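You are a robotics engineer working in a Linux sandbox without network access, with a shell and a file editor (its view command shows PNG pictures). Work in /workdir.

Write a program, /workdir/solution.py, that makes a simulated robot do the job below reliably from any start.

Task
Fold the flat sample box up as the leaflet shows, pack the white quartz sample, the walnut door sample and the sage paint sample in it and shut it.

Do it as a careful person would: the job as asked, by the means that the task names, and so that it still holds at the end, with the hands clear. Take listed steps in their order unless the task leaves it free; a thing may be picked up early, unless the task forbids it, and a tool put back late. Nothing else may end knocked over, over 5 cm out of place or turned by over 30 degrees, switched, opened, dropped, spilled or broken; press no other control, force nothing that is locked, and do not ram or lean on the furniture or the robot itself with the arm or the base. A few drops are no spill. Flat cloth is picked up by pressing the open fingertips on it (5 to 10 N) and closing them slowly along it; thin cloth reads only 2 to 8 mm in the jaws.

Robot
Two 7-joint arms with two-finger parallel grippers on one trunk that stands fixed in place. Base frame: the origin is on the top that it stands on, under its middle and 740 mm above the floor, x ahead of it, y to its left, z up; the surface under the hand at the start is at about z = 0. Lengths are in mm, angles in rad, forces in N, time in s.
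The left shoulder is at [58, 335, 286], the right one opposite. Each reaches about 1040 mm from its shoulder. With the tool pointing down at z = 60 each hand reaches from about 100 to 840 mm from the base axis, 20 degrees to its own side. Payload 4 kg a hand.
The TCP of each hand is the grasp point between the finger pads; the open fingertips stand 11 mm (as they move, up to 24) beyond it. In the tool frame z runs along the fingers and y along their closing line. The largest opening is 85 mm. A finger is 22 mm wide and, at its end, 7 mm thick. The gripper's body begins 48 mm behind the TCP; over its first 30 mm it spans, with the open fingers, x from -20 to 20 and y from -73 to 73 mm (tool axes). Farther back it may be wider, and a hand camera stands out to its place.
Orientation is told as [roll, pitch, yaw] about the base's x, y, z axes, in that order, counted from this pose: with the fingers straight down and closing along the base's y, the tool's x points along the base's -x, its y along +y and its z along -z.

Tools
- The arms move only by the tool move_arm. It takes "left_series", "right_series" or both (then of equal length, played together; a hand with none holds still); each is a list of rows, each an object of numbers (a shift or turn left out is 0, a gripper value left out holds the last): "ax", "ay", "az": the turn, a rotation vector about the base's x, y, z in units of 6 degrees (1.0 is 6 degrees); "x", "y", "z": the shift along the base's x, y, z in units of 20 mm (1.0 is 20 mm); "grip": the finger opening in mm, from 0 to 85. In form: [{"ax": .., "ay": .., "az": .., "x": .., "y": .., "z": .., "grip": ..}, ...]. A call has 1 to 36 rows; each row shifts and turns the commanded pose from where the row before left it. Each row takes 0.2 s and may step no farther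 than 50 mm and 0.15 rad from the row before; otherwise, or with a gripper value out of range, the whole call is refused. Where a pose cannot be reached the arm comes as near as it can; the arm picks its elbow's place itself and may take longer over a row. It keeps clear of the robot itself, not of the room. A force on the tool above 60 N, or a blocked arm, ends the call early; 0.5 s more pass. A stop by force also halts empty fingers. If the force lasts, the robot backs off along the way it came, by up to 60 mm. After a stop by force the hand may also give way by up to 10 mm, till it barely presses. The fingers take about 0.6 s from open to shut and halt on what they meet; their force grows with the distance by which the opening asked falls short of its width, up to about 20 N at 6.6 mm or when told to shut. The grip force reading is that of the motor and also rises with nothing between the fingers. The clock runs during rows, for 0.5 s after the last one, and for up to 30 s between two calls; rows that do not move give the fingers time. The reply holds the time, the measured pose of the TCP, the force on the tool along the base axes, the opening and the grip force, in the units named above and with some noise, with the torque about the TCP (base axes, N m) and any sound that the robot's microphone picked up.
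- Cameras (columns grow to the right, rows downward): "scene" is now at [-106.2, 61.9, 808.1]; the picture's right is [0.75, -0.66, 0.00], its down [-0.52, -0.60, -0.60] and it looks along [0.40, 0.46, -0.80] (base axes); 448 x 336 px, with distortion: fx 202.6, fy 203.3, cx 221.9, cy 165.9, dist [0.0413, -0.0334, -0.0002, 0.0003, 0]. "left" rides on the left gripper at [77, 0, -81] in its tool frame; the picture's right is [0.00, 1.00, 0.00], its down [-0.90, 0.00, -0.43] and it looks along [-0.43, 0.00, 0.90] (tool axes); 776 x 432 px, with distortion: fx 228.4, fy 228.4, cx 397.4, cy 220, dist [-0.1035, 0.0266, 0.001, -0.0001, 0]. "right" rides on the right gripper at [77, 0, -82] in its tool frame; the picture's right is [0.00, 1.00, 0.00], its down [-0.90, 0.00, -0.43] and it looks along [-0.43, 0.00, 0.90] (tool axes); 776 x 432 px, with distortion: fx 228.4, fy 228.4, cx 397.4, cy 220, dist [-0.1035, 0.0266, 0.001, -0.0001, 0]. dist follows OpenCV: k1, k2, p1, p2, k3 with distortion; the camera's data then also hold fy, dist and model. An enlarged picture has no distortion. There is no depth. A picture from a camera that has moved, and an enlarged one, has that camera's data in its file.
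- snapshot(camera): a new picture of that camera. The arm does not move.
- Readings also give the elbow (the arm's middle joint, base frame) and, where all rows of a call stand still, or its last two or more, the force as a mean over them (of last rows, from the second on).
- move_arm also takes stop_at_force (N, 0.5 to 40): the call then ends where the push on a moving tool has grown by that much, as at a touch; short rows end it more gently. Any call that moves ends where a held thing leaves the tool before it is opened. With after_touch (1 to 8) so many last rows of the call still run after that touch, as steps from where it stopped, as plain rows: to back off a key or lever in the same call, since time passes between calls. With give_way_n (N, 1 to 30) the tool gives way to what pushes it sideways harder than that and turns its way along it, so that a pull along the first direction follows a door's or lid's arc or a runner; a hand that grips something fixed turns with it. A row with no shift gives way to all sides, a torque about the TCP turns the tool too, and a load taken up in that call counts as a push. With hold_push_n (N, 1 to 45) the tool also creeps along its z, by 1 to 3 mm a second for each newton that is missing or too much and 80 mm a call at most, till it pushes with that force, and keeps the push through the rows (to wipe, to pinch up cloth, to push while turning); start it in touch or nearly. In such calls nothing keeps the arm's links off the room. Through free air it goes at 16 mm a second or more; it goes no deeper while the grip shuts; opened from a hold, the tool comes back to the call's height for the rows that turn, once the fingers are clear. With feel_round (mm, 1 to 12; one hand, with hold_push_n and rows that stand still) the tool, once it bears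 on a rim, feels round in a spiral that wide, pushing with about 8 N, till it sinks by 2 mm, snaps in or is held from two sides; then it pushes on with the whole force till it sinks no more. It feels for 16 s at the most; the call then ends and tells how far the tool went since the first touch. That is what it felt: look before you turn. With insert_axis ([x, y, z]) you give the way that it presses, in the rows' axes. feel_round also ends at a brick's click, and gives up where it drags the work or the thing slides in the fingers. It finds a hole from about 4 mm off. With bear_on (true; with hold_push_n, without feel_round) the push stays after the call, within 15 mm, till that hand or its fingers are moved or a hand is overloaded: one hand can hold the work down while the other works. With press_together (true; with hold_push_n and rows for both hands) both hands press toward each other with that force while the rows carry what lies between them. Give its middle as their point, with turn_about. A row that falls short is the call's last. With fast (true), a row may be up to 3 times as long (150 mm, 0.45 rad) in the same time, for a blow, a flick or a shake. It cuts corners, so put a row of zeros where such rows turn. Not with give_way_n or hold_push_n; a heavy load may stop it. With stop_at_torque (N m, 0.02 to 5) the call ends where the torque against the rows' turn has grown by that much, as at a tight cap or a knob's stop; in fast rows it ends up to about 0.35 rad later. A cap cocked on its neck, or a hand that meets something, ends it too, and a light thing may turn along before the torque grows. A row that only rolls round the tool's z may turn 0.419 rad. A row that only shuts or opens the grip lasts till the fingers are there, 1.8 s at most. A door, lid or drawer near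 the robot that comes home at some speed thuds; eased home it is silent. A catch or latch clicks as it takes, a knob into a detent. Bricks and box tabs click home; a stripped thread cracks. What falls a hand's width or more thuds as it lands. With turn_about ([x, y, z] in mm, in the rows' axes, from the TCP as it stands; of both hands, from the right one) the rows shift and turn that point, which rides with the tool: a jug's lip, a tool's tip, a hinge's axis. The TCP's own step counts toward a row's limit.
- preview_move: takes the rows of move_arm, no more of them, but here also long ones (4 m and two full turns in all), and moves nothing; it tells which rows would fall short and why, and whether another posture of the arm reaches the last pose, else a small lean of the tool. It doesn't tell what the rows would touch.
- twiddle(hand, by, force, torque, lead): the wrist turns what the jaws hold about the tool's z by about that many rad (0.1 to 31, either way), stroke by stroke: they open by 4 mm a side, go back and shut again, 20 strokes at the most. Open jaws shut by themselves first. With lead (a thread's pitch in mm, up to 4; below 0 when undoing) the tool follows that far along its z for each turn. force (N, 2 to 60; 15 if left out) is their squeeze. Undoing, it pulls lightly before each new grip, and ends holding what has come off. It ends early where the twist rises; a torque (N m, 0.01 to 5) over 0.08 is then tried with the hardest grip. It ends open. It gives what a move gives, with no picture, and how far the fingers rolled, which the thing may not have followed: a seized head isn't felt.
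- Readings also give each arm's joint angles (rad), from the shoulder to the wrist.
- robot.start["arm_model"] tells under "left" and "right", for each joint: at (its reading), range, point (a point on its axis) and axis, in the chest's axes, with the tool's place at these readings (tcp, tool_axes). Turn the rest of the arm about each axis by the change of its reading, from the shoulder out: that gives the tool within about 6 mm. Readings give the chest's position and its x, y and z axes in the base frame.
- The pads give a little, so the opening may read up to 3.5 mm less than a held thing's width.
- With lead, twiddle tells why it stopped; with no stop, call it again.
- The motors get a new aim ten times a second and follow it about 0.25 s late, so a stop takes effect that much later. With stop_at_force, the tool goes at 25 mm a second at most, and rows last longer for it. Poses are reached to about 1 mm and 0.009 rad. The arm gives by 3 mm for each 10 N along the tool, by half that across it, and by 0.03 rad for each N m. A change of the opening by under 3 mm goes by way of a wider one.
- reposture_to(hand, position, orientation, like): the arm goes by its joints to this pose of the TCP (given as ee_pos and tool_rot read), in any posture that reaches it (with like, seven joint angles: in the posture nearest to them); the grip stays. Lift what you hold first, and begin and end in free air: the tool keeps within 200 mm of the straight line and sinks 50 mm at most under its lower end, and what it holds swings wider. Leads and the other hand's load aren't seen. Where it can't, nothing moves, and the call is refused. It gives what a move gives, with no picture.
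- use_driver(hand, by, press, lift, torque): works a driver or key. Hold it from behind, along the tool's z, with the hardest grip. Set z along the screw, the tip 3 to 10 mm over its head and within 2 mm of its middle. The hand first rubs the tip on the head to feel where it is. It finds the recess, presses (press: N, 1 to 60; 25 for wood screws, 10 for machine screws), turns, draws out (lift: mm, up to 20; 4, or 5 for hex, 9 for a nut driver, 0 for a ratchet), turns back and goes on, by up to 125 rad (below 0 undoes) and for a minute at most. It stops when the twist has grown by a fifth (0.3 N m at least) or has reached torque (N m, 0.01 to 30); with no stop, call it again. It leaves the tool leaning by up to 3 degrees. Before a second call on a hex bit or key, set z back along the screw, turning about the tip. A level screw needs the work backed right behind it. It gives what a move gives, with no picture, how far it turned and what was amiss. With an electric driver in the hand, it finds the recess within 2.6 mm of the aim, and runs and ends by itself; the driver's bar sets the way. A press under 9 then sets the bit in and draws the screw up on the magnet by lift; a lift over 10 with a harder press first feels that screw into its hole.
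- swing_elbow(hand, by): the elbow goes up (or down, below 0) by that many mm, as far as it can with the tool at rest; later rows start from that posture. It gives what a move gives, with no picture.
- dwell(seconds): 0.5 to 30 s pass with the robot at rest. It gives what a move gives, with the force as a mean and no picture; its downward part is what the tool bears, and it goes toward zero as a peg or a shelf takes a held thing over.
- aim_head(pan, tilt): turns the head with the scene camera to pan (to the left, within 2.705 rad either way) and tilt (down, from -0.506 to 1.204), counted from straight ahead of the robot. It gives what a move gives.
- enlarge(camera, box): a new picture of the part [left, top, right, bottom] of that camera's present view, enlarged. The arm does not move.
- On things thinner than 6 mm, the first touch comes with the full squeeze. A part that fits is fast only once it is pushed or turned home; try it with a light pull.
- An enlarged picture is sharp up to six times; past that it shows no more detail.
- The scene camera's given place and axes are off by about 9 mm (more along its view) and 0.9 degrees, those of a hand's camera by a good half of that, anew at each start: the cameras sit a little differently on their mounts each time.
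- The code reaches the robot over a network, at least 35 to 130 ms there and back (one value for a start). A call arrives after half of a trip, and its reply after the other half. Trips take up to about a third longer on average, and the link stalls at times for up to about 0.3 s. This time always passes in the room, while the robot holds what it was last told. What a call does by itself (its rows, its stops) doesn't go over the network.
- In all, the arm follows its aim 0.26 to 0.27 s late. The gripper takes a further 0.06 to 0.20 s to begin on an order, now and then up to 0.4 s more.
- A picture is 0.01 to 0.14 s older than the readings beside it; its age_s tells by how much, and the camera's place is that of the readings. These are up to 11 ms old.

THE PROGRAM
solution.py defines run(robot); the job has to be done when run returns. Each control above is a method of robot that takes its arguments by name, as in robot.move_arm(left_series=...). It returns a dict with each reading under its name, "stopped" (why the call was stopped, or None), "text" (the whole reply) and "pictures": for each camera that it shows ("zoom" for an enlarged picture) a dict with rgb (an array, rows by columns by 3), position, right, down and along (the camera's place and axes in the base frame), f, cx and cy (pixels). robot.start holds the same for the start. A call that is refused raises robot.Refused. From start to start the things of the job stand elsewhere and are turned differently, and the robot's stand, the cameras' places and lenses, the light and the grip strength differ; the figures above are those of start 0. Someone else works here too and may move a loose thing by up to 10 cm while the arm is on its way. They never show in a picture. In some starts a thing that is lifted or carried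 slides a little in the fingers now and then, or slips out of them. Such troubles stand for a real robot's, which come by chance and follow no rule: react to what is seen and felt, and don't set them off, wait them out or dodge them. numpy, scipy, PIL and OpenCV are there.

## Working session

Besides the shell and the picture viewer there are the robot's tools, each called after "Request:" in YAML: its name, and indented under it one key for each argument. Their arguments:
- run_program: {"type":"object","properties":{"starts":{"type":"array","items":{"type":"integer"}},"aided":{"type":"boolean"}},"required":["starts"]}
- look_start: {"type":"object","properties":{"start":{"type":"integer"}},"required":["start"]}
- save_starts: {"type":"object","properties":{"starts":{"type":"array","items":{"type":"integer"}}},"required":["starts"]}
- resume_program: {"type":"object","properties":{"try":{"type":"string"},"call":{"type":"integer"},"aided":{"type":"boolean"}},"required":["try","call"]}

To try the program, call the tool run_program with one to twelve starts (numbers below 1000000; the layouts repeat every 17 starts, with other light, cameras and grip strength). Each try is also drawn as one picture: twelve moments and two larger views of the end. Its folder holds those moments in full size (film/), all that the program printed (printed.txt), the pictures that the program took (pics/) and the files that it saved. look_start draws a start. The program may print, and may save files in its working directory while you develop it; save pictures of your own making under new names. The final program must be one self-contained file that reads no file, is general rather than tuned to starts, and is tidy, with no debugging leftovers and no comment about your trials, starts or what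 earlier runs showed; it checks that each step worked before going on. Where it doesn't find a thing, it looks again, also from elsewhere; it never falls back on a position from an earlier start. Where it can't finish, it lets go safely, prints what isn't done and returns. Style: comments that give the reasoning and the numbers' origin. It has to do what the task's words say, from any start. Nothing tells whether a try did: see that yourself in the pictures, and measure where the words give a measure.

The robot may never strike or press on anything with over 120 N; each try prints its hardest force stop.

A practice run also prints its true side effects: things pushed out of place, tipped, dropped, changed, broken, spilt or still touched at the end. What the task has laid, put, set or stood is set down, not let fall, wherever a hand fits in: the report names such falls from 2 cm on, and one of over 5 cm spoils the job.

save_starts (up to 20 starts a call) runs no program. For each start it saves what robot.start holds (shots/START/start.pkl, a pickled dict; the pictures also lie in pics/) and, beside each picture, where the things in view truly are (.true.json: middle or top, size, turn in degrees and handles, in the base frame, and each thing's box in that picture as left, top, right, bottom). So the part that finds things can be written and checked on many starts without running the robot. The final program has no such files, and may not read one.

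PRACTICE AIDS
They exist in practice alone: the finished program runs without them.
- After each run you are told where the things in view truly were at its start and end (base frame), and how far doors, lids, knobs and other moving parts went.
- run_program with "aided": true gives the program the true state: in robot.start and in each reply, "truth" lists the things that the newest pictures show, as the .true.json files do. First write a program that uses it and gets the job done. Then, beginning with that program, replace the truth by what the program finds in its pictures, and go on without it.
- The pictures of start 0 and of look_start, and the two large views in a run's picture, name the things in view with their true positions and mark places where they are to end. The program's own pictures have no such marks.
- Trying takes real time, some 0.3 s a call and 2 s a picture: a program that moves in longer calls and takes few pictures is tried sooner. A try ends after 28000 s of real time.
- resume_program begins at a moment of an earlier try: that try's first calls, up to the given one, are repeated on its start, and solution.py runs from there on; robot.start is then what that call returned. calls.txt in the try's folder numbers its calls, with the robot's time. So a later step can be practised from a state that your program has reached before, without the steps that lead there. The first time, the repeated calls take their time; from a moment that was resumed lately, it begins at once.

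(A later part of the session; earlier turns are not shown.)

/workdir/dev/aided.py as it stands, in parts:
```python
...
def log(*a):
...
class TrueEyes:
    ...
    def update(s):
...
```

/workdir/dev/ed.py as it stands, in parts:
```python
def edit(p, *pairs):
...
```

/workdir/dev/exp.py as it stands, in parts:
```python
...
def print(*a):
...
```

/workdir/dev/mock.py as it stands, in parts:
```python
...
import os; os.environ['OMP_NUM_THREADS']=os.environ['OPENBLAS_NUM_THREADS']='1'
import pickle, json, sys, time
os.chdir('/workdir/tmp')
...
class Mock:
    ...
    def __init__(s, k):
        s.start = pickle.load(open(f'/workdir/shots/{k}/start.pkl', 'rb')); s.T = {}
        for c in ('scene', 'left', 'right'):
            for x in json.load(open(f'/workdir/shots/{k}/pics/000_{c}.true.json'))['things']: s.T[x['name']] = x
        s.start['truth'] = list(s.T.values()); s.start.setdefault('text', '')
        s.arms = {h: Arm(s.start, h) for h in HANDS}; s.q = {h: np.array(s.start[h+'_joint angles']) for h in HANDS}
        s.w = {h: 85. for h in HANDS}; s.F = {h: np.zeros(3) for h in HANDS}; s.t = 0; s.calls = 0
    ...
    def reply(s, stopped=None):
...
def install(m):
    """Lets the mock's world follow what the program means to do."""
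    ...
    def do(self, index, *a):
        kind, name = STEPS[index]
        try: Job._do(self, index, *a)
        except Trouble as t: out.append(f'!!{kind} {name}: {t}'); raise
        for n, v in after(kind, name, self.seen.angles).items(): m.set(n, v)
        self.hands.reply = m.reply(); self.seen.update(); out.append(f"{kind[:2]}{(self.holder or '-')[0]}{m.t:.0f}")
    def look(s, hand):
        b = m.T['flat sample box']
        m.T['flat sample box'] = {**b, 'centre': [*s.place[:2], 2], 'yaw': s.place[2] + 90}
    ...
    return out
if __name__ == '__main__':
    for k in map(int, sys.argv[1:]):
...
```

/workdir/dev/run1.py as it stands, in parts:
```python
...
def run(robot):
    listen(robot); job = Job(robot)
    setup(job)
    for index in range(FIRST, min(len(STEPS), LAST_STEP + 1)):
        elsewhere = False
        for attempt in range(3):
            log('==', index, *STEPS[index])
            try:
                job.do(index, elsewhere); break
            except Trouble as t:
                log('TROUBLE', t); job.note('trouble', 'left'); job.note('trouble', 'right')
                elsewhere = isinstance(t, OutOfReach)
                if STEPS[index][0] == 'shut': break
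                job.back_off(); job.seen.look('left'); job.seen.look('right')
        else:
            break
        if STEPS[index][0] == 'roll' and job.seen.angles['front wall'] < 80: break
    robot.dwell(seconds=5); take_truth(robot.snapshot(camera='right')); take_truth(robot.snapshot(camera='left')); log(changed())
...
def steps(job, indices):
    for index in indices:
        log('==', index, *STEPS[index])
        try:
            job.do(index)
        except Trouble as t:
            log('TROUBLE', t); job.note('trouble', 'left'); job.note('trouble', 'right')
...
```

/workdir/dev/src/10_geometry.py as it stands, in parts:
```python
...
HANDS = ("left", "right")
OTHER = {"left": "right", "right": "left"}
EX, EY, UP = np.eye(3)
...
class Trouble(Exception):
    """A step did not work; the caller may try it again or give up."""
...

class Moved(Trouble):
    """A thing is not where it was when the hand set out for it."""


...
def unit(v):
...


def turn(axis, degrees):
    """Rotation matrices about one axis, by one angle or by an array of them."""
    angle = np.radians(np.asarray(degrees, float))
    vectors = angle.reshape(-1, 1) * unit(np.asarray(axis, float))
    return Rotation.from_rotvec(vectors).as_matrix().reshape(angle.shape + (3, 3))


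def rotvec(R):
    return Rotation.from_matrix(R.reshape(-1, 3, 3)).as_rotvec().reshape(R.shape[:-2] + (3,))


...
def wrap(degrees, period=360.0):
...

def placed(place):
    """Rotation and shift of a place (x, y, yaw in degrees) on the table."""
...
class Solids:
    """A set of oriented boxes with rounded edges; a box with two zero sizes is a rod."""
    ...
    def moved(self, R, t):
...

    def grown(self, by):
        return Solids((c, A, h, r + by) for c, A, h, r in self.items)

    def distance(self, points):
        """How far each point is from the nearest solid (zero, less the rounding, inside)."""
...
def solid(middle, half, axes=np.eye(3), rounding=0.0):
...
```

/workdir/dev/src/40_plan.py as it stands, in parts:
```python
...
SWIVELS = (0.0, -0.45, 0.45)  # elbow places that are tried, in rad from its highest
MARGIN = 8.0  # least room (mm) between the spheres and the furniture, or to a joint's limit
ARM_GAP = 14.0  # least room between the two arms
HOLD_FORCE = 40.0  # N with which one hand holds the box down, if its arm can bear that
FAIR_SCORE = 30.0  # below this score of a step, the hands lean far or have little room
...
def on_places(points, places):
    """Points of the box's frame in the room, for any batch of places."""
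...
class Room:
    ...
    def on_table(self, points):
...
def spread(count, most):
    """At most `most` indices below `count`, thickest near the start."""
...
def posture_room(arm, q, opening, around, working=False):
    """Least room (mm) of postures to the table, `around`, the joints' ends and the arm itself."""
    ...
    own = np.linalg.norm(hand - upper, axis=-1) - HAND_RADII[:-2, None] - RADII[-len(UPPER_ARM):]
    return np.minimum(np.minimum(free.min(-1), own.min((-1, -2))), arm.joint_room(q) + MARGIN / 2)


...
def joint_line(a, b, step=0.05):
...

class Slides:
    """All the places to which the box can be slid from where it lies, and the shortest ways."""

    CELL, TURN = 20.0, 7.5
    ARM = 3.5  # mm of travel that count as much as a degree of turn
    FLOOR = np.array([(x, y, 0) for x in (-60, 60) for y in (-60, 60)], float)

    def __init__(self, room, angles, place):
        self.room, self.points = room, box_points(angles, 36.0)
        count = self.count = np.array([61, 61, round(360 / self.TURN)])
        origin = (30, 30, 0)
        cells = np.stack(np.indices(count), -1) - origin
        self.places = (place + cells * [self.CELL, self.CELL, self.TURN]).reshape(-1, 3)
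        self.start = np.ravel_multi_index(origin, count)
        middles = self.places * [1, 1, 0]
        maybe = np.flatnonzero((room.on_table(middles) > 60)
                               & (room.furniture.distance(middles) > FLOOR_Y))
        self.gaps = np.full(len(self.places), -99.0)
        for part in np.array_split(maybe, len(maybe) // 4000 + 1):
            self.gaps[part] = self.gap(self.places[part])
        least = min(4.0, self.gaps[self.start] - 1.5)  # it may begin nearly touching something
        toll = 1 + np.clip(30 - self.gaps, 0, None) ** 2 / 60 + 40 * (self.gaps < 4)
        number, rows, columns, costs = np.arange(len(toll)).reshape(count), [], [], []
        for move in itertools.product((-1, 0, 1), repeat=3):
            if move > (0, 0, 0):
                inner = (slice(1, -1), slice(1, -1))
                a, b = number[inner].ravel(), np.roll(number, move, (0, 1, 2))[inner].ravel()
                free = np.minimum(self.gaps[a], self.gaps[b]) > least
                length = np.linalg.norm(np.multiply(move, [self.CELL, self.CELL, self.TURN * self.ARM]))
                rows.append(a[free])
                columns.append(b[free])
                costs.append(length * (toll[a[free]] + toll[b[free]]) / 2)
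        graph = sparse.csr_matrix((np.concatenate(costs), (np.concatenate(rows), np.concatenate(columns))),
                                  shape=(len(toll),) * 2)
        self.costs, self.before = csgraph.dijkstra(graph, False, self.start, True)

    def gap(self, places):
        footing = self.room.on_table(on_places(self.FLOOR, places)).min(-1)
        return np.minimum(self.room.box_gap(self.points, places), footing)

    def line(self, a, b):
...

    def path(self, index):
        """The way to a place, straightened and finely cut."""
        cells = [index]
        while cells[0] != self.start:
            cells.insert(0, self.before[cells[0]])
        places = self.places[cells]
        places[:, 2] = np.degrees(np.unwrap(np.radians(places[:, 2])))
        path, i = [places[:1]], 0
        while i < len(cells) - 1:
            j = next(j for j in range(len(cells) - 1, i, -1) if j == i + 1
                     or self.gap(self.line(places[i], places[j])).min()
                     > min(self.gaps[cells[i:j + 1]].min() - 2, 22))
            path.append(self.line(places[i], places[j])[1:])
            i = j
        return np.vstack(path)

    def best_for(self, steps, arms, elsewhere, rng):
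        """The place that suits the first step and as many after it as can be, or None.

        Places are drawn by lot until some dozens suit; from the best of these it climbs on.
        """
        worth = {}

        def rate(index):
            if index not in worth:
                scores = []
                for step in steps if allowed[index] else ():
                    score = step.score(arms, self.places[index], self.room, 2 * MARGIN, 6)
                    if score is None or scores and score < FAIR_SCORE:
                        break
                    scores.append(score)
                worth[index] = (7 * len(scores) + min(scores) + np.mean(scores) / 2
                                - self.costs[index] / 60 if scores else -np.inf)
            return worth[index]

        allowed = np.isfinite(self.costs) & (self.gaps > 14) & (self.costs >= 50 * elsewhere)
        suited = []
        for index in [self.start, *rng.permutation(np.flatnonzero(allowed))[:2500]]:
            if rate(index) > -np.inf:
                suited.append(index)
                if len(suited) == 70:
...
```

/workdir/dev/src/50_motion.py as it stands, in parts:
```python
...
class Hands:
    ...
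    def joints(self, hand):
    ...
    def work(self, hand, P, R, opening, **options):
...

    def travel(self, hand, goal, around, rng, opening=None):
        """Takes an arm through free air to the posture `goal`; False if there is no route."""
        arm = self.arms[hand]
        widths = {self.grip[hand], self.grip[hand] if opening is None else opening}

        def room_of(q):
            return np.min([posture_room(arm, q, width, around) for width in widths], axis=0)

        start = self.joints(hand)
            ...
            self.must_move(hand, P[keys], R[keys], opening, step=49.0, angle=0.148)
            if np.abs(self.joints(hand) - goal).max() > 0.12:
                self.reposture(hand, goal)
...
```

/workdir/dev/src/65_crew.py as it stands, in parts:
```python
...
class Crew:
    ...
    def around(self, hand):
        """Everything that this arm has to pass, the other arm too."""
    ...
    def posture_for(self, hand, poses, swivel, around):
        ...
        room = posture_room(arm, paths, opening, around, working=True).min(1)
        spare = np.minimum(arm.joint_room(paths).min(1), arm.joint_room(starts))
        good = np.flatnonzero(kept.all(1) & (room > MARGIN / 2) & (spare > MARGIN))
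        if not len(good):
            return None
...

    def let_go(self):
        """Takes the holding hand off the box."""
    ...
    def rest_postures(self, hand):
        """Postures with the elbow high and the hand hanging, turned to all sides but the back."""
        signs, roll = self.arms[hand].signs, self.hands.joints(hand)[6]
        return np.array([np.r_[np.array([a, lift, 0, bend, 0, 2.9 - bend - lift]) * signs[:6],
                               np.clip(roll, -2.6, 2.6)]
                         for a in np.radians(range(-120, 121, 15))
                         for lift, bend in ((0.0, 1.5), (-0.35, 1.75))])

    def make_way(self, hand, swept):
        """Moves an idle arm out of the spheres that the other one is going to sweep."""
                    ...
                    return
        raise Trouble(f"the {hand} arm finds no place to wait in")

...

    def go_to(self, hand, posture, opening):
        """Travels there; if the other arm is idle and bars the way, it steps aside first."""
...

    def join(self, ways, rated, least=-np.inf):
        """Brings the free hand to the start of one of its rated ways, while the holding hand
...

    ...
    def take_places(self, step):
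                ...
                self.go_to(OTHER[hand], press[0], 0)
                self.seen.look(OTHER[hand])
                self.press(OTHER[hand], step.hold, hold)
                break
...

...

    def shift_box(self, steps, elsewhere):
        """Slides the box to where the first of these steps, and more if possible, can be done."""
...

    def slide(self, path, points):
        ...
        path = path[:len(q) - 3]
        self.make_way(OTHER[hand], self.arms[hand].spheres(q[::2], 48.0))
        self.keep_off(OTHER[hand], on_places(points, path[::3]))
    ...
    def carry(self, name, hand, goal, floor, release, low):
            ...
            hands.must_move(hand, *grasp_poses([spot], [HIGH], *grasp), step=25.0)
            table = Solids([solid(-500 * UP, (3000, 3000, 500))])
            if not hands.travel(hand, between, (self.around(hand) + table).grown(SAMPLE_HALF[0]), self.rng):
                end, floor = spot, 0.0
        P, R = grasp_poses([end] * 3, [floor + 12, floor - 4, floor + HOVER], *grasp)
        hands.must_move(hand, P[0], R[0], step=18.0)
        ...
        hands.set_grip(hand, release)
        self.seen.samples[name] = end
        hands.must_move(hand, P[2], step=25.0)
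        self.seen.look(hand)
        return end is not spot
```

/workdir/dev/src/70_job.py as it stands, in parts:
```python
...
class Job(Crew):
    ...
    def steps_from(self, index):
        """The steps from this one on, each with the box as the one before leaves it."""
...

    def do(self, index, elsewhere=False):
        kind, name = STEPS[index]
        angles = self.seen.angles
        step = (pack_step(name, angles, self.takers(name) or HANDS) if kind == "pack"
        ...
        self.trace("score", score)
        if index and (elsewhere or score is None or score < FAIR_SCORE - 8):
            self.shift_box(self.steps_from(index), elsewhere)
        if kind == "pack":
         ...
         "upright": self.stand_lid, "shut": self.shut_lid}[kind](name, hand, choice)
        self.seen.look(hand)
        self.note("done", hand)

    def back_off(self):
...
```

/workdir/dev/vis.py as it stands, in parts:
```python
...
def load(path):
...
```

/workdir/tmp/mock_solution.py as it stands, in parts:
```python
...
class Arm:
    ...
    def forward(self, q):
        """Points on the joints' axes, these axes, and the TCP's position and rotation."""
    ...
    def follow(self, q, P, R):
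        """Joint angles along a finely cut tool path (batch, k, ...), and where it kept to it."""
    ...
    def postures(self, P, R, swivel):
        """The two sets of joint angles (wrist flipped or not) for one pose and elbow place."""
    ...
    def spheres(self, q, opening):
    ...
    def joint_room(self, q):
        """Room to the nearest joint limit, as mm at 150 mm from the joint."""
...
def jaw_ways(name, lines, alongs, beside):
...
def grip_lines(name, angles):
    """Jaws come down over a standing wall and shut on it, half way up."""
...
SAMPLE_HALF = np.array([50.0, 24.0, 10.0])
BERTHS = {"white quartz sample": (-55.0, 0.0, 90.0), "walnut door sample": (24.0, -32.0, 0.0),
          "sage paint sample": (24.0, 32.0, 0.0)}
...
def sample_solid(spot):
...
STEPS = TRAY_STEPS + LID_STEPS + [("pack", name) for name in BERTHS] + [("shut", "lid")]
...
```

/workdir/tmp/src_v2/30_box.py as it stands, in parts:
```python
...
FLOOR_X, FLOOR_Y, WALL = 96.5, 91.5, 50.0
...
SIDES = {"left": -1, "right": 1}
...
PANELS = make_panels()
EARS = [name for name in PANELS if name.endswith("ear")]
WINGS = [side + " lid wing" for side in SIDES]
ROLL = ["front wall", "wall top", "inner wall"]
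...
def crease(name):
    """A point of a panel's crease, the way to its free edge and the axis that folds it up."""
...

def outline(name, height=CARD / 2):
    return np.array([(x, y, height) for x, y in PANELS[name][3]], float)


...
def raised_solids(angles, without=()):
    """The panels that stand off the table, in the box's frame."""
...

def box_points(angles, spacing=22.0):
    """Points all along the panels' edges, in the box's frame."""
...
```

```bash
cd /workdir && pkill -f mockall; pkill xargs; pkill -f dev/mock.py; python3 - <<'E'
from dev.ed import edit
edit('10_geometry.py', ('''    def grown(self, by):
        return Solids((c, A, h, r + by) for c, A, h, r in self.items)

''',''))
edit('40_plan.py',
 ("arm.joint_room(q) + MARGIN / 2)","arm.joint_room(q))"),
 (('class Slides:','    def gap(self, places)'), '''class Slides:
    """All the places to which the box can be slid from where it lies, and the easiest ways."""

    CELL, TURN = 20.0, 7.5
    ARM = 3.5  # mm of travel that count as much as a degree of turn
    FLOOR = np.array([(x, y, 0) for x in (-60, 60) for y in (-60, 60)], float)

    def __init__(self, room, arms, angles, place, samples):
        self.room, self.arms, self.samples = room, arms, samples
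        self.points = box_points(angles, 36.0)
        self.grips = np.array([crease(wall)[0] for wall in standing_walls(angles)]).reshape(-1, 3)
        count = self.count = np.array([61, 61, round(360 / self.TURN)])
        origin = (30, 30, 0)
        cells = np.stack(np.indices(count), -1) - origin
        self.places = (place + cells * [self.CELL, self.CELL, self.TURN]).reshape(-1, 3)
        self.start = np.ravel_multi_index(origin, count)
        middles = self.places * [1, 1, 0]
        maybe = np.flatnonzero((room.on_table(middles) > 60)
                               & (room.furniture.distance(middles) > FLOOR_Y))
        self.gaps, self.tolls = np.full(len(self.places), -99.0), np.ones(len(self.places))
        for part in np.array_split(maybe, len(maybe) // 4000 + 1):
            self.gaps[part] = self.gap(self.places[part])
            self.tolls[part] = self.toll(self.places[part], self.gaps[part])
        self.least = min(4.0, self.gaps[self.start] - 1.5)  # it may begin nearly touching something
        number, rows, columns, costs = np.arange(len(self.gaps)).reshape(count), [], [], []
        for move in itertools.product((-1, 0, 1), repeat=3):
            if move > (0, 0, 0):
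                inner = (slice(1, -1), slice(1, -1))
                a, b = number[inner].ravel(), np.roll(number, move, (0, 1, 2))[inner].ravel()
                free = np.minimum(self.gaps[a], self.gaps[b]) > self.least
                length = np.linalg.norm(np.multiply(move, [self.CELL, self.CELL, self.TURN * self.ARM]))
                rows.append(a[free])
                columns.append(b[free])
                costs.append(length * (self.tolls[a[free]] + self.tolls[b[free]]) / 2)
        graph = sparse.csr_matrix((np.concatenate(costs), (np.concatenate(rows), np.concatenate(columns))),
                                  shape=(len(self.gaps),) * 2)
        self.costs, self.before = csgraph.dijkstra(graph, False, self.start, True)

    def toll(self, places, gaps):
        """The cost of a mm of way: more where room is scarce, where a sample lies, and where no
        hand could stand upright over a wall to hold it."""
        grips = on_places(self.grips, places)
        clear = np.min([self.room.solids.distance(grips + z * UP) - 55 for z in (130, 300)], 0)
        spans = np.array([np.linalg.norm((grips - arm.shoulder)[..., :2], axis=-1)
                          for arm in self.arms.values()])
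        ease = np.minimum(np.minimum(spans - 260, 690 - spans).max(0), clear).max(-1, initial=-200)
        met = self.samples.distance(on_places(self.points * [1, 1, 0], places)).min(-1) < 22
        return (1 + np.clip(30 - gaps, 0, None) ** 2 / 60 + 40 * (gaps < 4) + 1.5 * met
                + np.clip(-ease / 15, 0, None) ** 2)

'''),
 (('    def path(self, index):\n        """The way to a place',None), '''    def path(self, index):
        """The way to a place, straightened where that costs no more, and finely cut."""
        def no_worse(i, j):
            line = self.line(places[i], places[j])
            gaps = self.gap(line)
            return (gaps.min() > min(self.gaps[cells[i:j + 1]].min() - 2, 22)
                    and self.toll(line, gaps).mean() < self.tolls[cells[i:j + 1]].mean() * 1.2 + 0.5)

        cells = [index]
        while cells[0] != self.start:
            cells.insert(0, self.before[cells[0]])
        places = self.places[cells]
        places[:, 2] = np.degrees(np.unwrap(np.radians(places[:, 2])))
        path, i = [places[:1]], 0
        while i < len(cells) - 1:
            j = next(j for j in range(len(cells) - 1, i, -1) if j == i + 1 or no_worse(i, j))
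            path.append(self.line(places[i], places[j])[1:])
            i = j
        return np.vstack(path)

    def best_for(self, steps, shunned, rng):
        """Places that suit the first step and as many after it as can be, the best ones first.

        Places are drawn by lot until some dozens suit; from the best of these it climbs on.
        """
        worth = {}

        def rate(index):
            if index not in worth:
                place, scores = self.places[index], []
                for step in steps if allowed[index] else ():
                    score = step.score(self.arms, place, self.room, 2 * MARGIN, 6)
                    if score is None or scores and score < FAIR_SCORE:
                        break
                    scores.append(score)
                worth[index] = (7 * len(scores) + min(scores) + np.mean(scores) / 2
                                - self.costs[index] / 60 if scores else -np.inf)
            return worth[index]

        def near(place):
            apart = np.abs(self.places - place)
            return (apart[:, :2].max(1) < 50) & (np.abs(wrap(apart[:, 2])) < 20)

        allowed = np.isfinite(self.costs) & (self.gaps > 14)
        for place in shunned:
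            allowed &= ~near(place)
        lots = np.flatnonzero(allowed)
        lots = lots[np.argsort(rng.random(len(lots)) * (self.costs[lots] + 600))]
        suited = list(itertools.islice((i for i in lots[:3000] if rate(i) > -np.inf), 70))
        steps_round = np.vstack([np.eye(3, dtype=int), -np.eye(3, dtype=int)])
        for best in sorted(suited, key=rate)[-3:]:
            for stride in (2, 2, 2, 1, 1):
                cells = np.unravel_index(best, self.count) + stride * steps_round
                best = max([best, *np.ravel_multi_index(cells.T, self.count, ("clip", "clip", "wrap"))],
                           key=rate)
        for index in sorted(worth, key=rate, reverse=True):
            if allowed[index] and rate(index) > -np.inf:
                allowed &= ~near(self.places[index])
                yield index
'''))
edit('30_box.py', ('def box_points(','''def standing_walls(angles):
    """The walls by which a hand could take the box."""
    walls = [side + " side" for side in SIDES if angles.get(side + " side", 0) > 70]
    return walls + ["front wall"] * int(angles.get("wall top", 0) > 75)


def box_points('''))
edit('50_motion.py',
 ('''    def travel(self, hand, goal, around, rng, opening=None):''','''    def travel(self, hand, goal, around, rng, opening=None, load=0.0):'''),
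 ('''        """Takes an arm through free air to the posture `goal`; False if there is no route."""''','''        """Takes an arm through free air to the posture `goal`; False if there is no route.

        What it holds reaches no farther than `load` from the TCP.
        """'''),
 ('''            return np.min([posture_room(arm, q, width, around) for width in widths], axis=0)
''','''            rooms = [posture_room(arm, q, width, around) for width in widths]
            if load:
                at = arm.forward(q)[2]
                rooms.append(np.minimum(around.distance(at), at[..., 2]) - load)
            return np.min(rooms, axis=0)
'''),
 ("np.abs(self.joints(hand) - goal).max() > 0.12","np.abs(self.joints(hand) - goal).max() > 0.05"))
edit('65_crew.py',
 ('''        spare = np.minimum(arm.joint_room(paths).min(1), arm.joint_room(starts))
        good = np.flatnonzero(kept.all(1) & (room > MARGIN / 2) & (spare > MARGIN))
''','''        spare = np.minimum(arm.joint_room(paths).min(1), arm.joint_room(starts))
        good = np.flatnonzero(kept.all(1) & (room > MARGIN / 2) & (spare > JOINT_MARGIN))
'''),
 ('''        return np.array([np.r_[np.array([a, lift, 0, bend, 0, 2.9 - bend - lift]) * signs[:6],
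                               np.clip(roll, -2.6, 2.6)]
                         for a in np.radians(range(-120, 121, 15))
                         for lift, bend in ((0.0, 1.5), (-0.35, 1.75))])''','''        return np.array([np.r_[np.array([a, lift, 0, bend, 0, wrist]) * signs[:6], np.clip(roll, -2.6, 2.6)]
                         for a in np.radians(range(-165, 166, 15))
                         for lift, bend, wrist in ((0, 1.5, 1.4), (-0.35, 1.75, 1.5), (-0.2, 1.0, 1.85))])'''),
 ('"""Postures with the elbow high and the hand hanging, turned to all sides but the back."""','"""Postures with the elbow high and the hand hanging, turned to all sides."""'),
 (('    def shift_box(','        self.make_way(OTHER[hand], self.arms[hand].spheres(q[::2], 48.0))'), '''    def shift_box(self, steps, shunned):
        """Slides the box to where the first of these steps, and more if possible, can be done."""
        self.let_go()
        seen = self.seen
        loose = Solids(sample_solid(seen.samples[name]) for name in BERTHS if name not in self.packed)
        slides = Slides(seen.room, self.arms, seen.angles, seen.place, loose)
        for index in itertools.islice(slides.best_for(steps, shunned, self.rng), 12):
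            path = rest = slides.path(index)
            for _ in range(4):
                grip = len(rest) > 1 and self.plan_grip(rest)
                rest = rest[len(grip[-1]) - 4:] if grip else rest
            self.trace("slide", path[0], path[-1], len(path), len(rest))
            if len(rest) == 1:
                break
        else:
            raise Trouble("there is no place on the table where the arms can get at it")
        shunned.append(path[-1])
        self.clear(on_places(slides.points, path), path[-1])
        while len(path) > 1:
            path = path[self.slide(path, slides.points):]

    def plan_grip(self, path):
        """The grip on a standing wall that takes the box farthest along the path, or None."""
        angles, room = self.seen.angles, self.seen.room.solids
        turned, shift = placed(path)
        raised = raised_solids(angles).moved(turned[0], shift[0])
        found = []
        for wall, hand in itertools.product(standing_walls(angles), HANDS):
            ways = jaw_ways(wall, grip_lines(wall, angles), (0, -45, 45),
                            raised_solids(angles, without=ROLL if wall in ROLL else [wall]))
            arm = self.arms[hand]
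            rated = ways.rate(arm, path[0], room, raised, MARGIN)
            numbers, swivels, scores, _ = (a[spread(len(a), 24)] for a in rated)
            if not len(numbers):
                continue
            starts = np.vstack([arm.postures(*(a[0] for a in ways.path(n, path[0])[:2]), swivel)
                                for n, swivel in zip(numbers, swivels)])
            numbers, scores = np.repeat(numbers, 2), np.repeat(scores, 2)
            P = np.einsum("kij,nj->nki", turned, ways.P[numbers, -1]) + shift
            R = turned @ ways.R[numbers, -1][:, None]
            down = P[:, :1] + np.array([54.0, 36.0, 18.0])[:, None] * UP
            q, kept = arm.follow(starts, np.concatenate([down, P], 1),
                                 np.concatenate([R[:, :1]] * 3 + [R], 1))
            free = (posture_room(arm, q, 48.0, room, working=True) > MARGIN) & kept
            passed = np.cumprod(free & (arm.joint_room(q) > JOINT_MARGIN), 1).sum(1) - 4
            for i in np.flatnonzero((passed > 0) & (arm.joint_room(starts) > JOINT_MARGIN)):
                worth = (6 * passed[i] + 40 * (passed[i] == len(path) - 1) + scores[i] / 2
                         - 4 * np.abs(starts[i] - self.hands.joints(hand)).max())
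                found.append((worth, hand, ways, numbers[i], starts[i], q[i, :passed[i] + 4]))
        return max(found, key=lambda grip: grip[0])[1:] if found else None

    def slide(self, path, points):
        """Takes the box along as much of the path as one grip allows; tells how many places."""
        grip = self.plan_grip(path)
        if not grip:
            raise Trouble("no hand can take the box by a wall")
        hand, ways, way, posture, q = grip
        path = path[:len(q) - 3]
'''),
 ('''        self.seen.look(hand)
        P, R, opening = ways.path(way, self.seen.place)
''','''        self.look_at_box(hand)
        P, R, opening = ways.path(way, self.seen.place)
'''),
 ('''            table = Solids([solid(-500 * UP, (3000, 3000, 500))])
            if not hands.travel(hand, between, (self.around(hand) + table).grown(SAMPLE_HALF[0]), self.rng):
                end, floor = spot, 0.0
''','''            self.seen.samples[name] = end
            try:
                self.go_to(hand, between, None, load=60.0)
            except NoRoute:
                end, floor = spot, 0.0
'''),
 (('    def go_to(','    def join('), '''    def go_to(self, hand, posture, opening, load=0.0):
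        """Travels there; if the other arm is idle and bars the way, it steps aside first."""
        other, arm = OTHER[hand], self.arms[hand]
        for way in (posture, joint_line(self.hands.joints(hand), posture)):
            if self.holder != other:
                self.make_way(other, arm.spheres(way, opening or self.hands.grip[hand]))
            if self.hands.travel(hand, posture, self.around(hand), self.rng, opening, load):
                return
        raise NoRoute(f"the {hand} arm finds no route")

    def look_at_box(self, hand):
        """The last look before a hand goes down to the box."""
        before = self.seen.place.copy()
        self.seen.look(hand)
        if np.linalg.norm((self.seen.place - before) * [1, 1, 3]) > 22:
            raise Moved("the box has been moved")

'''),
 ('''        raise Trouble(f"the {hand} arm finds no place to wait in")''','''        raise NoRoute(f"the {hand} arm finds no place to wait in")'''),
 ('''                self.seen.look(hand)
                return hand, step.work.choices[way]''','''                self.look_at_box(hand)
                return hand, step.work.choices[way]'''),
 ('''                self.seen.look(OTHER[hand])
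''','''                self.look_at_box(OTHER[hand])
'''),
 ('''        self.seen.look(hand)
        return hand, step.work.choices[way]
''','''        self.look_at_box(hand)
        return hand, step.work.choices[way]
'''))
edit('10_geometry.py', ('class Moved(','''class NoRoute(OutOfReach):
    """An arm cannot get to a posture from where it is."""


class Moved('''))
edit('40_plan.py', ("MARGIN = 8.0  # least room (mm) between the spheres and the furniture, or to a joint's limit\n","MARGIN = 8.0  # least room (mm) between the spheres and the furniture\nJOINT_MARGIN = 13.0  # least room to a joint's limit along a stroke, as mm at 150 mm from the joint\n"))
edit('70_job.py',
 ("    def do(self, index, elsewhere=False):","    def do(self, index, shunned):"),
 ('''        if index and (elsewhere or score is None or score < FAIR_SCORE - 8):
            self.shift_box(self.steps_from(index), elsewhere)''','''        stuck = any(np.linalg.norm(self.seen.place - place) < 25 for place in shunned)
        if standing_walls(angles) and (stuck or score is None or score < FAIR_SCORE - 8):
            self.shift_box(self.steps_from(index), list(shunned))'''))
edit('65_crew.py', ("        shunned.append(path[-1])\n",""))
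edit('70_job.py', ("list(shunned))","shunned)"))
edit('dev/run1.py', ("        elsewhere = False\n","        shunned = []\n"), ("job.do(index, elsewhere)","job.do(index, shunned)"), ("elsewhere = isinstance(t, OutOfReach)","shunned += [job.seen.place.copy()] * isinstance(t, OutOfReach)"), ("job.do(index)\n","job.do(index, [])\n"))
s=open('/workdir/dev/mock.py').read()
s=s.replace("        except Trouble as t: out.append(f'!!{kind} {name}: {t}'); raise\n","""        except Trouble as t:
            out.append(f'!!{kind} {name}: {t}')
            if sum(o.startswith('!!') for o in out) == 1: pickle.dump((index, m.T, m.q, m.w, self.packed, state), open(f'fail{m.k}.pkl', 'wb'))
            raise
""").replace("        kind, name = STEPS[index]\n","        kind, name = STEPS[index]; state = copy.deepcopy((m.T, m.q, m.w))\n").replace("import pickle,","import copy, pickle,").replace("s.T = {}\n","s.T = {}; s.k = k\n")
s=s.replace("if __name__ == '__main__':","""def failed(k, before=False):
    \"\"\"The job as it stood at its first failure.\"\"\"
    m = Mock(k); index, m.T, m.q, m.w, packed, state = pickle.load(open(f'fail{k}.pkl', 'rb'))
    if before: m.T, m.q, m.w = state
    m.start.update(m.reply()); out = install(m); job = Job(m); job.packed = packed
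    job.trace = lambda *a: print(*a)
    return m, job, index
if __name__ == '__main__':""")
open('/workdir/dev/mock.py','w').write(s)
E
dev/build.sh dev/truthroom.py dev/aided.py dev/run1.py && (nohup dev/mockall.sh 0 11 7 4 8 10 5 6 9 2 12 14 15 16 30 3 1 > tmp/mock_b.txt 2>&1 &) ; 
cat > dev/t_col.py <<'E'
import json,glob,pickle,numpy as np,cv2
def proj(c,P):
    P=np.atleast_2d(P)-c['position']; x=P@c['right']/(P@c['along']); y=P@c['down']/(P@c['along']); k1,k2,p1,p2,_=c['dist']; r=x*x+y*y; g=1+k1*r+k2*r*r
    return np.c_[c['cx']+c['f']*x*g,c['cy']+c['fy']*y*g]
rows={}
for k in sorted(glob.glob('/workdir/shots/*/')):
    s=pickle.load(open(k+'start.pkl','rb'))
    for cam in ('scene','left','right'):
        c=s['pictures'][cam]; rgb=c['rgb'].astype(float)+4; T={x['name']:x for x in json.load(open(k+f'pics/000_{cam}.true.json'))['things']}
        def col(P,r=1):
            uv=np.round(proj(c,P)).astype(int); uv=uv[(uv>3).all(1)&(uv[:,0]<rgb.shape[1]-3)&(uv[:,1]<rgb.shape[0]-3)]
            if len(uv)<len(P)*0.7: return None
            return np.log(np.median(rgb[uv[:,1],uv[:,0]],0))
        g=np.stack(np.meshgrid(np.linspace(-1,1,7),np.linspace(-1,1,5)),-1).reshape(-1,2)
        def on(x,h,z):
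            a=np.radians(x['yaw']); R=np.array([[np.cos(a),-np.sin(a)],[np.sin(a),np.cos(a)]]); return np.c_[(g*h)@R.T+x['centre'][:2],0*g[:,0]+z]
        S=[T[n] for n in T if n.endswith(' sample')]
        if not S: continue
        ring=np.vstack([on(x,(110,90),0) for x in S]); t=col(ring)
        if t is None: continue
        f=lambda l:(l[0]-l[2], 2*l[1]-l[0]-l[2], l.mean())
        rows.setdefault('table '+cam,[]).append(f(t))
        for n,x in T.items():
            l=col(on(x,(35,12),20)) if n.endswith(' sample') else col(on(x,(60,60),3)) if n=='flat sample box' else None
            if l is not None: rows.setdefault(n+' '+cam,[]).append(f(l-t))
        if 'sample box leaflet' in T and cam!='left':
            x=T['sample box leaflet']; P=on(x,(180,0),0); P[:,2]=133; l=col(P)
            if l is not None: rows.setdefault('leaflet '+cam,[]).append(f(l-t))
for n,v in sorted(rows.items()):
    v=np.array(v); print(f'{n:28s}{len(v):3d}',*[' '.join(f'{x:5.2f}' for x in np.percentile(v[:,i],[0,15,50,85,100]))+' |' for i in range(3)])
E
python3 dev/t_col.py
```

```text
flat sample box left         19  0.34  0.41  0.43  0.45  0.49 |  0.03  0.07  0.09  0.13  0.15 | -0.18 -0.12 -0.03  0.08  0.15 |
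flat sample box right        26  0.33  0.41  0.44  0.46  0.49 |  0.00  0.06  0.10  0.12  0.14 | -0.25 -0.14 -0.04  0.06  0.12 |
flat sample box scene        33  0.36  0.40  0.45  0.47  0.50 |  0.02  0.06  0.09  0.12  0.13 | -0.19 -0.10  0.00  0.08  0.12 |
leaflet right                29 -0.03  0.10  0.12  0.16  0.18 | -0.04 -0.01  0.03  0.06  0.07 | -0.50  0.25  0.34  0.39  0.46 |
leaflet scene                33  0.01  0.08  0.11  0.15  0.33 | -0.05 -0.01  0.02  0.04  0.10 |  0.02  0.23  0.34  0.42  0.49 |
sage paint sample left       30 -0.20 -0.13 -0.10 -0.07  0.00 |  0.11  0.27  0.31  0.33  0.36 | -0.45 -0.29 -0.24 -0.13 -0.09 |
sage paint sample right      29 -0.21 -0.15 -0.10 -0.03  0.15 | -0.05  0.17  0.25  0.31  0.33 | -1.42 -0.26 -0.20 -0.10  0.25 |
sage paint sample scene      33 -0.19 -0.14 -0.09 -0.05 -0.02 |  0.05  0.16  0.24  0.30  0.31 | -0.56 -0.28 -0.20 -0.10  0.02 |
table left                   30 -0.16 -0.09 -0.02  0.02  0.13 | -0.03 -0.01  0.01  0.05  0.08 |  4.80  4.87  4.97  5.09  5.30 |
table right                  29 -0.12 -0.08 -0.02  0.02  0.14 | -0.05 -0.03  0.01  0.06  0.09 |  4.39  4.79  4.91  5.02  5.17 |
table scene                  33 -0.10 -0.07  0.00  0.07  0.15 | -0.05 -0.01  0.03  0.06  0.12 |  4.68  4.81  4.87  4.96  5.10 |
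walnut door sample left      30  0.26  0.34  0.39  0.44  0.46 | -0.20 -0.16 -0.13 -0.10 -0.07 | -0.41 -0.31 -0.22 -0.16 -0.05 |
walnut door sample right     29  0.22  0.29  0.35  0.40  0.43 | -0.22 -0.17 -0.12 -0.10 -0.08 | -0.39 -0.27 -0.18 -0.12 -0.05 |
walnut door sample scene     33 -0.06  0.10  0.29  0.39  0.47 | -0.19 -0.14 -0.12 -0.04  0.02 | -0.69 -0.27 -0.20 -0.13  0.34 |
white quartz sample left     30 -0.10  0.00  0.02  0.05  0.07 | -0.06 -0.03 -0.00  0.01  0.03 |  0.26  0.39  0.44  0.50  0.62 |
white quartz sample right    20 -0.11 -0.03  0.03  0.05  0.07 | -0.07 -0.04 -0.00  0.02  0.04 |  0.20  0.42  0.52  0.56  0.62 |
white quartz sample scene    33 -0.07 -0.01  0.05  0.09  0.15 | -0.08 -0.04 -0.01  0.02  0.04 | -0.24 -0.11  0.41  0.48  0.54 |
```

```bash
cd /workdir && cat > dev/src/55_view.py <<'E'


# --------------------------------------------------------------------------- pictures

GRID = 4  # pixels between the rays that tell what hides what


class Prisms:
    """Convex outlines with a thickness: the box's panels, the leaflet's sheet."""

    def __init__(self, outlines, thickness, spacing):
        self.planes = np.tile([0.0, 0, 0, 1], (len(outlines), max(map(len, outlines)) + 2, 1))
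        rows = []
        for part, corners in enumerate(outlines):
            self.planes[part, :2] = [(0, 0, 1, thickness), (0, 0, -1, 0)]
            corners = corners * [1, 1, 0]
            for k, (a, b) in enumerate(zip(corners, np.roll(corners, -1, 0))):
                rim = unit(np.cross(b - a, UP))
                rim *= np.sign(rim @ (a - corners.mean(0)))
                self.planes[part, k + 2] = *rim, rim @ a
                count = int(np.linalg.norm(b - a) / spacing)
                rows += [(part, a + (b - a) * (i + 0.5) / count + (face > 0) * thickness * UP, rim, face * UP)
                         for i in range(count) for face in (-1, 1)]
        # Points along the edges, with the normals of the two faces that meet there.
        self.part, self.point, self.rim, self.face = (np.array(column) for column in zip(*rows))

    def depth(self, frames, origin, rays):
        """How far each ray goes before it meets a prism."""
        normals = self.planes[..., :3] @ np.swapaxes(frames[0], 1, 2)
        ahead = self.planes[..., 3] + np.einsum("npi,ni->np", normals, frames[1] - origin)
        facing = np.einsum("npi,ki->pnk", normals, rays, optimize=True)
        reach = ahead.T[..., None] / np.where(facing == 0, 1e-9, facing)
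        enter = np.where(facing < 0, reach, 0).max(0)
        return np.where(enter < np.where(facing >= 0, reach, 1e6).min(0), enter, np.inf).min(0)

    def contours(self, frames, view):
        """The edges that stand out against something farther off, as a camera sees them.

        For points along them: the prism, the point, the way across the edge to the outside, and
        whether only the table is behind.
        """
        R = frames[0][self.part]
        point, rim, face = (np.einsum("kij,kj->ki", R, v) for v in (self.point, self.rim, self.face))
        point += frames[1][self.part]
        ray = unit(point - view.origin)
        across = np.cross(np.cross(rim, face), ray)
        keep = ((rim * ray).sum(1) * (face * ray).sum(1) < 0) & (np.linalg.norm(across, axis=1) > 0.3)
        across = unit(across * np.sign((across * (rim + face)).sum(1))[:, None])
        part, point, across = self.part[keep], point[keep], across[keep]
        beside = point + 1.2 * across
        distance = np.linalg.norm(beside - view.origin, axis=1)
        behind = self.depth(frames, view.origin, (beside - view.origin) / distance[:, None])
        keep = (behind > distance + 8) & (view.free_depth(beside) > distance)
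        bare = np.isinf(behind) & (view.sample(view.bare, point + 5 * across, GRID) > 0.9)
        return part[keep], point[keep], across[keep], bare[keep]


def sphere_depth(centres, radii, origin, rays):
    """How far each ray goes before it meets a sphere, leaving out those round its origin."""
    centres = np.float32(centres - origin)
    squared = (centres ** 2).sum(1) - np.float32(radii) ** 2
    ahead = centres[squared > 200] @ np.float32(rays.T)
    inside = ahead ** 2 - squared[squared > 200, None]
    return np.where((inside > 0) & (ahead > 0), ahead - np.sqrt(np.abs(inside)), np.inf).min(0, initial=np.inf)


def ramp(values, middle, width):
    return np.clip((values - middle) / width, -1, 1)


class View:
    """One picture, with its camera's place and what is known to stand in its way."""

    def __init__(self, camera, picture, mount, spheres):
        self.camera, self.mount = camera, mount  # the mount's error: a shift and a turn
        self.position = np.array(picture["position"], float)
        self.given = Rotation.from_matrix(np.column_stack(
            [picture[axis] for axis in ("right", "down", "along")])).as_matrix()
        self.focal = np.array([picture["f"], picture.get("fy", picture["f"])], float)
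        self.centre = np.array([picture["cx"], picture["cy"]], float)
        self.lens = np.array(picture.get("dist", np.zeros(5)), float)
        self.log = np.log(cv2.GaussianBlur(np.float32(picture["rgb"]), (0, 0), 0.7) + 4)
        self.size = np.array(self.log.shape[1::-1])
        pixels = np.stack(np.meshgrid(*(np.arange(0.0, n, GRID) for n in self.size)), -1)
        self.shape = pixels.shape[:2]
        matrix = np.column_stack([np.vstack([np.diag(self.focal), (0, 0)]), (*self.centre, 1)])
        flat = cv2.undistortPoints(pixels.reshape(-1, 1, 2), matrix, self.lens)[:, 0]
        self.widest = (flat ** 2).sum(1).max()
        self.own_rays = unit(np.column_stack([flat, np.ones(len(flat))]))
        self.robot = sphere_depth(*spheres, self.origin, self.rays)
        self.free = self.bare = self.tones = None

    @property
    def origin(self):
        return self.position + self.given @ self.mount[:3]

    @property
    def axes(self):
        return self.given @ Rotation.from_rotvec(self.mount[3:]).as_matrix()

    @property
    def rays(self):
        return self.own_rays @ self.axes.T

    def ground(self):
        """Where the rays meet the table's plane."""
        rays = self.rays
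        return self.origin + rays * (self.origin[2] / np.maximum(-rays[:, 2:], 1e-3))

    def prepare(self, depth, table, grey):
        """Notes how far each ray gets and which end on the table, whose colour is `grey`."""
        depth = np.minimum(depth, self.robot).reshape(self.shape)
        self.free = ndimage.minimum_filter(np.float32(np.minimum(depth, 1e4)), 3)
        self.bare = np.float32((self.free == 1e4) & table.reshape(self.shape))
        self.tones = tones(self.log) - np.float32(grey)

    def project(self, points):
        """Pixels of points; far outside the picture for those behind the camera."""
        x, y, z = np.moveaxis(np.float32(points - self.origin) @ np.float32(self.axes), -1, 0)
        x, y = x / np.maximum(z, 1), y / np.maximum(z, 1)
        r = np.minimum(x * x + y * y, self.widest)
        k1, k2, p1, p2, k3 = self.lens.tolist()
        radial = 1 + r * (k1 + r * (k2 + r * k3))
        bent = np.stack([x * radial + 2 * p1 * x * y + p2 * (r + 2 * x * x),
                         y * radial + 2 * p2 * x * y + p1 * (r + 2 * y * y)], -1)
        return np.where(((z > 1) & (r < self.widest))[..., None],
                        bent * np.float32(self.focal) + np.float32(self.centre), np.float32(-99))

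    def sample(self, image, points, scale=1):
        """Values of an image at points of the room; zero outside the picture."""
        pixels = self.project(points).reshape(-1, 2) / np.float32(scale)
        padded = np.pad(pixels, ((0, -len(pixels) % 1024 or 1024), (0, 0))).reshape(-1, 1024, 2)
        values = cv2.remap(image, padded, None, cv2.INTER_LINEAR)
        return values.reshape(-1, *image.shape[2:])[:len(pixels)].reshape(points.shape[:-1] + image.shape[2:])

    def free_depth(self, points):
        """How far the sight is free toward each point; nought near the picture's border."""
        pixels = np.round(self.project(points) / GRID).astype(int)
        inside = ((pixels > 0) & (pixels < np.array(self.shape[::-1]) - 1)).all(-1)
        pixels[~inside] = 0
        return np.where(inside, self.free[pixels[..., 1], pixels[..., 0]], 0)

    def likeness(self, kind):
        """For each pixel, from -1 to 1, whether it has the colour of that kind of thing.

        Against the table's grey, the tones (warmth, redness, lightness) are about: card (0.44, 0, 0),
        paper (0.12, 0, 0.34), quartz (0, 0, 0.45), walnut (0.38, 0.2, -0.2), sage (-0.1, -0.32, -0.2).
        """
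        warmth, redness, light = np.moveaxis(self.tones, -1, 0)
        tests = {"card": lambda: (ramp(warmth, 0.23, 0.2), ramp(-redness, -0.14, 0.03)),
                 "paper": lambda: (ramp(light + warmth, 0.24, 0.15), ramp(-warmth, -0.3, 0.05)),
                 "table": lambda: (ramp(-np.abs(warmth + 0.03), -0.2, 0.05), ramp(light, -0.58, 0.1),
                                   ramp(-np.abs(redness), -0.15, 0.05)),
                 "white": lambda: (ramp(light, 0.22, 0.25), ramp(-warmth, -0.24, 0.06)),
                 "walnut": lambda: (ramp(redness, 0.1, 0.06), ramp(warmth, 0.15, 0.1)),
                 "sage": lambda: (ramp(-redness, 0.14, 0.09), ramp(-warmth, -0.2, 0.1))}
        return np.min(tests[kind](), 0)

    def evidence(self, kind):
        """The likeness, but nought where something else is known to be in the way."""
        hidden = cv2.resize(np.float32(self.free < 1e4), None, fx=GRID, fy=GRID)
        return self.likeness(kind) * (hidden[:self.size[1], :self.size[0]] < 0.5)

    def edge_profiles(self, likeness, contours, reach):
        """Across each contour point: offsets (mm), and how much of an edge is there (0 to 1).

        Against the table it is the drop in likeness, elsewhere any step in colour.
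        """
        _, point, across, bare = contours
        pixel = np.linalg.norm(point - self.origin, axis=1) / self.focal[0]
        step = np.maximum(0.6 * pixel, 0.45)
        count = int(np.ceil(np.median(reach / step))) + 4 if len(step) else 5
        offsets = step[:, None] * np.arange(-count, count + 1)
        points = point[:, None] + offsets[..., None] * across[:, None]
        seen = self.free_depth(points) > np.linalg.norm(points - self.origin, axis=-1)
        kernel = np.array([1, 1.5, 1.2, 0, -1.2, -1.5, -1]) / 3.7
        drop = ndimage.correlate1d(self.sample(likeness, points), kernel, 1) / 1.3
        change = ndimage.correlate1d(self.sample(self.log, points), kernel, 1)
        strength = np.where(bare[:, None], drop, 1.3 * np.tanh(np.linalg.norm(change, axis=-1) / 0.5))
        return offsets[:, 3:-3], (strength * ndimage.minimum_filter1d(seen, 7, 1))[:, 3:-3]

    def find_edges(self, likeness, contours, reach):
        """For each contour point the offset (mm) of the best edge nearby, and its strength."""
        offsets, strength = self.edge_profiles(likeness, contours, reach)
        rows, inner = np.arange(len(offsets)), slice(1, -1)
        peaks = (strength[:, inner] >= strength[:, :-2]) & (strength[:, inner] > strength[:, 2:])
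        rated = strength[:, inner] * peaks * (1 - 0.4 * (offsets[:, inner] / offsets[:, -1:]) ** 2)
        best = rated.argmax(1) + 1
        before, at, after_ = (strength[rows, best + k] for k in (-1, 0, 1))
        share = 0.5 * (before - after_) / np.minimum(before - 2 * at + after_, -1e-6)
        return (offsets[rows, best] + np.clip(share, -0.5, 0.5) * (offsets[:, 1] - offsets[:, 0]),
                at * peaks[rows, best - 1])


def tones(log):
    """Warmth, redness and lightness from the logarithms of red, green and blue."""
    return log @ np.float32([[1, 0, -1], [1.2, -2, 0.8], [1 / 3] * 3]).T


def lattice(centre, reach, step):
    """Places round a place: within (x, y, yaw) of it, so far apart."""
    axes = [np.arange(-int(r / s), int(r / s) + 1) * s for r, s in zip(reach, step)]
    return centre + np.stack(np.meshgrid(*axes, indexing="ij"), -1).reshape(-1, 3)


def probe(view, image, points, places):
    """An image's values at points of a thing, for each of the places where it might be."""
    parts = np.array_split(places, len(places) * len(points) // 400000 + 1)
    return np.vstack([view.sample(image, on_places(points, part)) for part in parts])


def best_apart(places, scores, count):
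    """The best places, leaving out near neighbours of better ones."""
    scores, found = scores.astype(float), []
    for _ in range(count):
        found.append(places[scores.argmax()])
        apart = places - found[-1]
        scores[np.hypot(np.hypot(*apart[:, :2].T), 3 * wrap(apart[:, 2])) < 45] = -np.inf
    return found


class Thing:
    """Prisms in a place on the table, which can be fitted to pictures."""

    def __init__(self, prisms, kind, own_frames, place, angles):
        self.prisms, self.kind, self.own_frames = prisms, kind, own_frames
        self.place, self.angles = np.array(place, float), dict(angles)

    def changed(self, place=None, angles=()):
        return Thing(self.prisms, self.kind, self.own_frames,
                     self.place if place is None else place, {**self.angles, **dict(angles)})

    def frames(self):
        R, t = (np.array(a) for a in zip(*self.own_frames(self.angles).values()))
        turned, shift = placed(self.place)
        return turned @ R, t @ turned.T + shift

    def depth(self, view):
        return self.prisms.depth(self.frames(), view.origin, view.rays)

    def sweep(self, views, probes, places):
        """For each place, by how much the probes (inside, outside) have the colours they should."""
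        total = 0
        for view, (inside, outside) in zip(views, probes):
            if len(inside):
                values = probe(view, view.evidence(self.kind), np.vstack([inside, outside]), places)
                total = total + values[:, :len(inside)].sum(1) - values[:, len(inside):].sum(1)
        return total + np.zeros(len(places))

    def agreement(self, views, likenesses):
        """For each contour point in sight: its prism, whether the table is behind it, and how
        much of an edge the picture has there."""
        frames, found = self.frames(), []
        for view, likeness in zip(views, likenesses):
            contours = self.prisms.contours(frames, view)
            strength = view.edge_profiles(likeness, contours, 0.8)[1].max(1)
            found.append((contours[0], contours[3], np.clip(strength, 0, 1)))
        return [np.concatenate(column) for column in zip(*found)]

    def fit(self, views, doubts, reaches, cameras=(), skipped=()):
        """Moves the thing, and turns its hinges, till its contours lie on the pictures' edges.

        `doubts` says how far the place (mm) and each hinge (degrees) may be off. The mounts of
        `cameras` are corrected along with it. Tells how far each of these may then be off.
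        """
        hinges = [name for name in doubts if name != "place"]
        spread = np.r_[doubts["place"] * np.array([1, 1, 0.3]), [doubts[name] for name in hinges],
                       np.tile([6, 6, 6, 0.012, 0.012, 0.012], len(cameras))]
        mounts = {view.camera: view.mount for view in views}
        moved = np.concatenate([np.zeros(3 + len(hinges))] + [mounts[camera] for camera in cameras])
        likenesses = [view.likeness(self.kind) for view in views]
        for reach in reaches:
            J, offset, error = (np.concatenate(column) for column in zip(*(
                self.equations(view, likeness, reach, hinges, cameras, skipped)
                for view, likeness in zip(views, likenesses))))
            change = np.zeros(len(spread))
            for _ in range(4):
                # Neighbouring points err together, so each counts for a fifth.
                weight = 0.2 / error ** 2 / (1 + ((offset - J @ change) / np.maximum(error * 2, reach / 3)) ** 4)
                known = J.T @ (J * weight[:, None]) + np.diag(spread ** -2)
                change = np.linalg.solve(known, J.T @ (weight * offset) - moved / spread ** 2)
            moved += change
            self.place = self.place + change[:3]
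            for name, by in zip(hinges, change[3:]):
                self.angles[name] = self.angles.get(name, 0.0) + by
            for camera, by in zip(cameras, change[3 + len(hinges):].reshape(-1, 6)):
                mounts[camera] += by
        return np.sqrt(np.diag(np.linalg.inv(known)))

    def equations(self, view, likeness, reach, hinges, cameras, skipped):
        """How each contour point moves across its edge with each unknown, how far it should, and
        how well that is known."""
        frames = self.frames()
        contours = self.prisms.contours(frames, view)
        offset, strength = view.find_edges(likeness, contours, reach)
        keep = (strength > 0.45) & ~np.isin(contours[0], skipped)
        part, point, across, bare = (a[keep] for a in contours)

        def turning(axis, centre):
            return (np.cross(axis, point - centre) * across).sum(1)

        columns = [across[:, 0], across[:, 1], np.radians(turning(UP, self.place * [1, 1, 0]))]
        for name in hinges:
            R, t = (a[PANEL_NUMBER[name]] for a in frames)
            centre, _, axis = crease(name)
            columns.append(np.radians(turning(R @ axis, R @ centre + t)) * np.isin(part, riding_on(name)))
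        for camera in cameras:
            columns += [-(across @ axis) * (camera == view.camera) for axis in view.axes.T]
            columns += [-turning(axis, view.origin) * (camera == view.camera) for axis in view.axes.T]
        pixel = np.linalg.norm(point - view.origin, axis=1) / view.focal[0]
        return np.column_stack(columns), offset[keep], np.hypot(np.where(bare, 0.35, 1.4), 0.35 * pixel)
E
python3 - <<'E'
from dev.ed import edit
edit('30_box.py', ('EARS = [name','PANEL_NUMBER = {name: number for number, name in enumerate(PANELS)}\nEARS = [name'),
 ('def outline(name','''def riding_on(name):
    """The numbers of a panel and of all that hang on it."""
    return [PANEL_NUMBER[name]] + [number for other in PANELS if PANELS[other][0] == name
                                   for number in riding_on(other)]


def outline(name'''))
edit('10_geometry.py', (('def turn(axis','def rotvec'), '''def turn(axis, degrees):
    """Rotation matrices about one axis, by one angle or by an array of them."""
    x, y, z = np.asarray(axis, float) / np.linalg.norm(axis)
    cross = np.array([[0, -z, y], [z, 0, -x], [-y, x, 0]])
    angle = np.radians(np.asarray(degrees, float))[..., None, None]
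    return np.eye(3) + np.sin(angle) * cross + (1 - np.cos(angle)) * (cross @ cross)


'''))
E
cat tmp/mock_b.txt
```

```text
0 crr41 (whl) (sal) [545,-66,-111] crl160 ear191 ear230 str238 eal270 ear298 stl330 crl350 [489,-94,24] ror421 se-441 crl471 crr518 crl568 lil620 upl669 (whl^) pa-715 (wal) pa-745 (sal) pa-770 sh-808 calls 413 cpu 65
11 crr42 (whl) (sal) [486,-82,-93] crl132 ear160 ear178 str186 eal220 [444,-96,-3] eal276 stl293 crr326 ror364 se-389 crl424 crl476 [458,-25,12] crl537 lil570 upl612 (whl) pa-636 (wal) pa-654 (sal) pa-674 sh-712 calls 390 cpu 81
4 crr39 crl81 [507,-59,-22] ear137 ear158 str169 ear188 eal230 stl246 (wal) crr287 ror330 se-354 [323,40,-142] crr400 crr437 crl473 lir502 upr543 (whl^) pa-580 (wal) pa-606 (sal) pa-629 sh-662 calls 357 cpu 41
7 (whl) crr55 [549,-1,-22] crl112 ear149 ear169 str179 ear199 eal242 stl271 crr311 ror334 se-361 (sal) [648,155,-37] crl428 crl463 crr492 lir535 upl596 (whl) pa-614 (wal) pa-645 (sal^) pa-669 sh-702 calls 385 cpu 63
```

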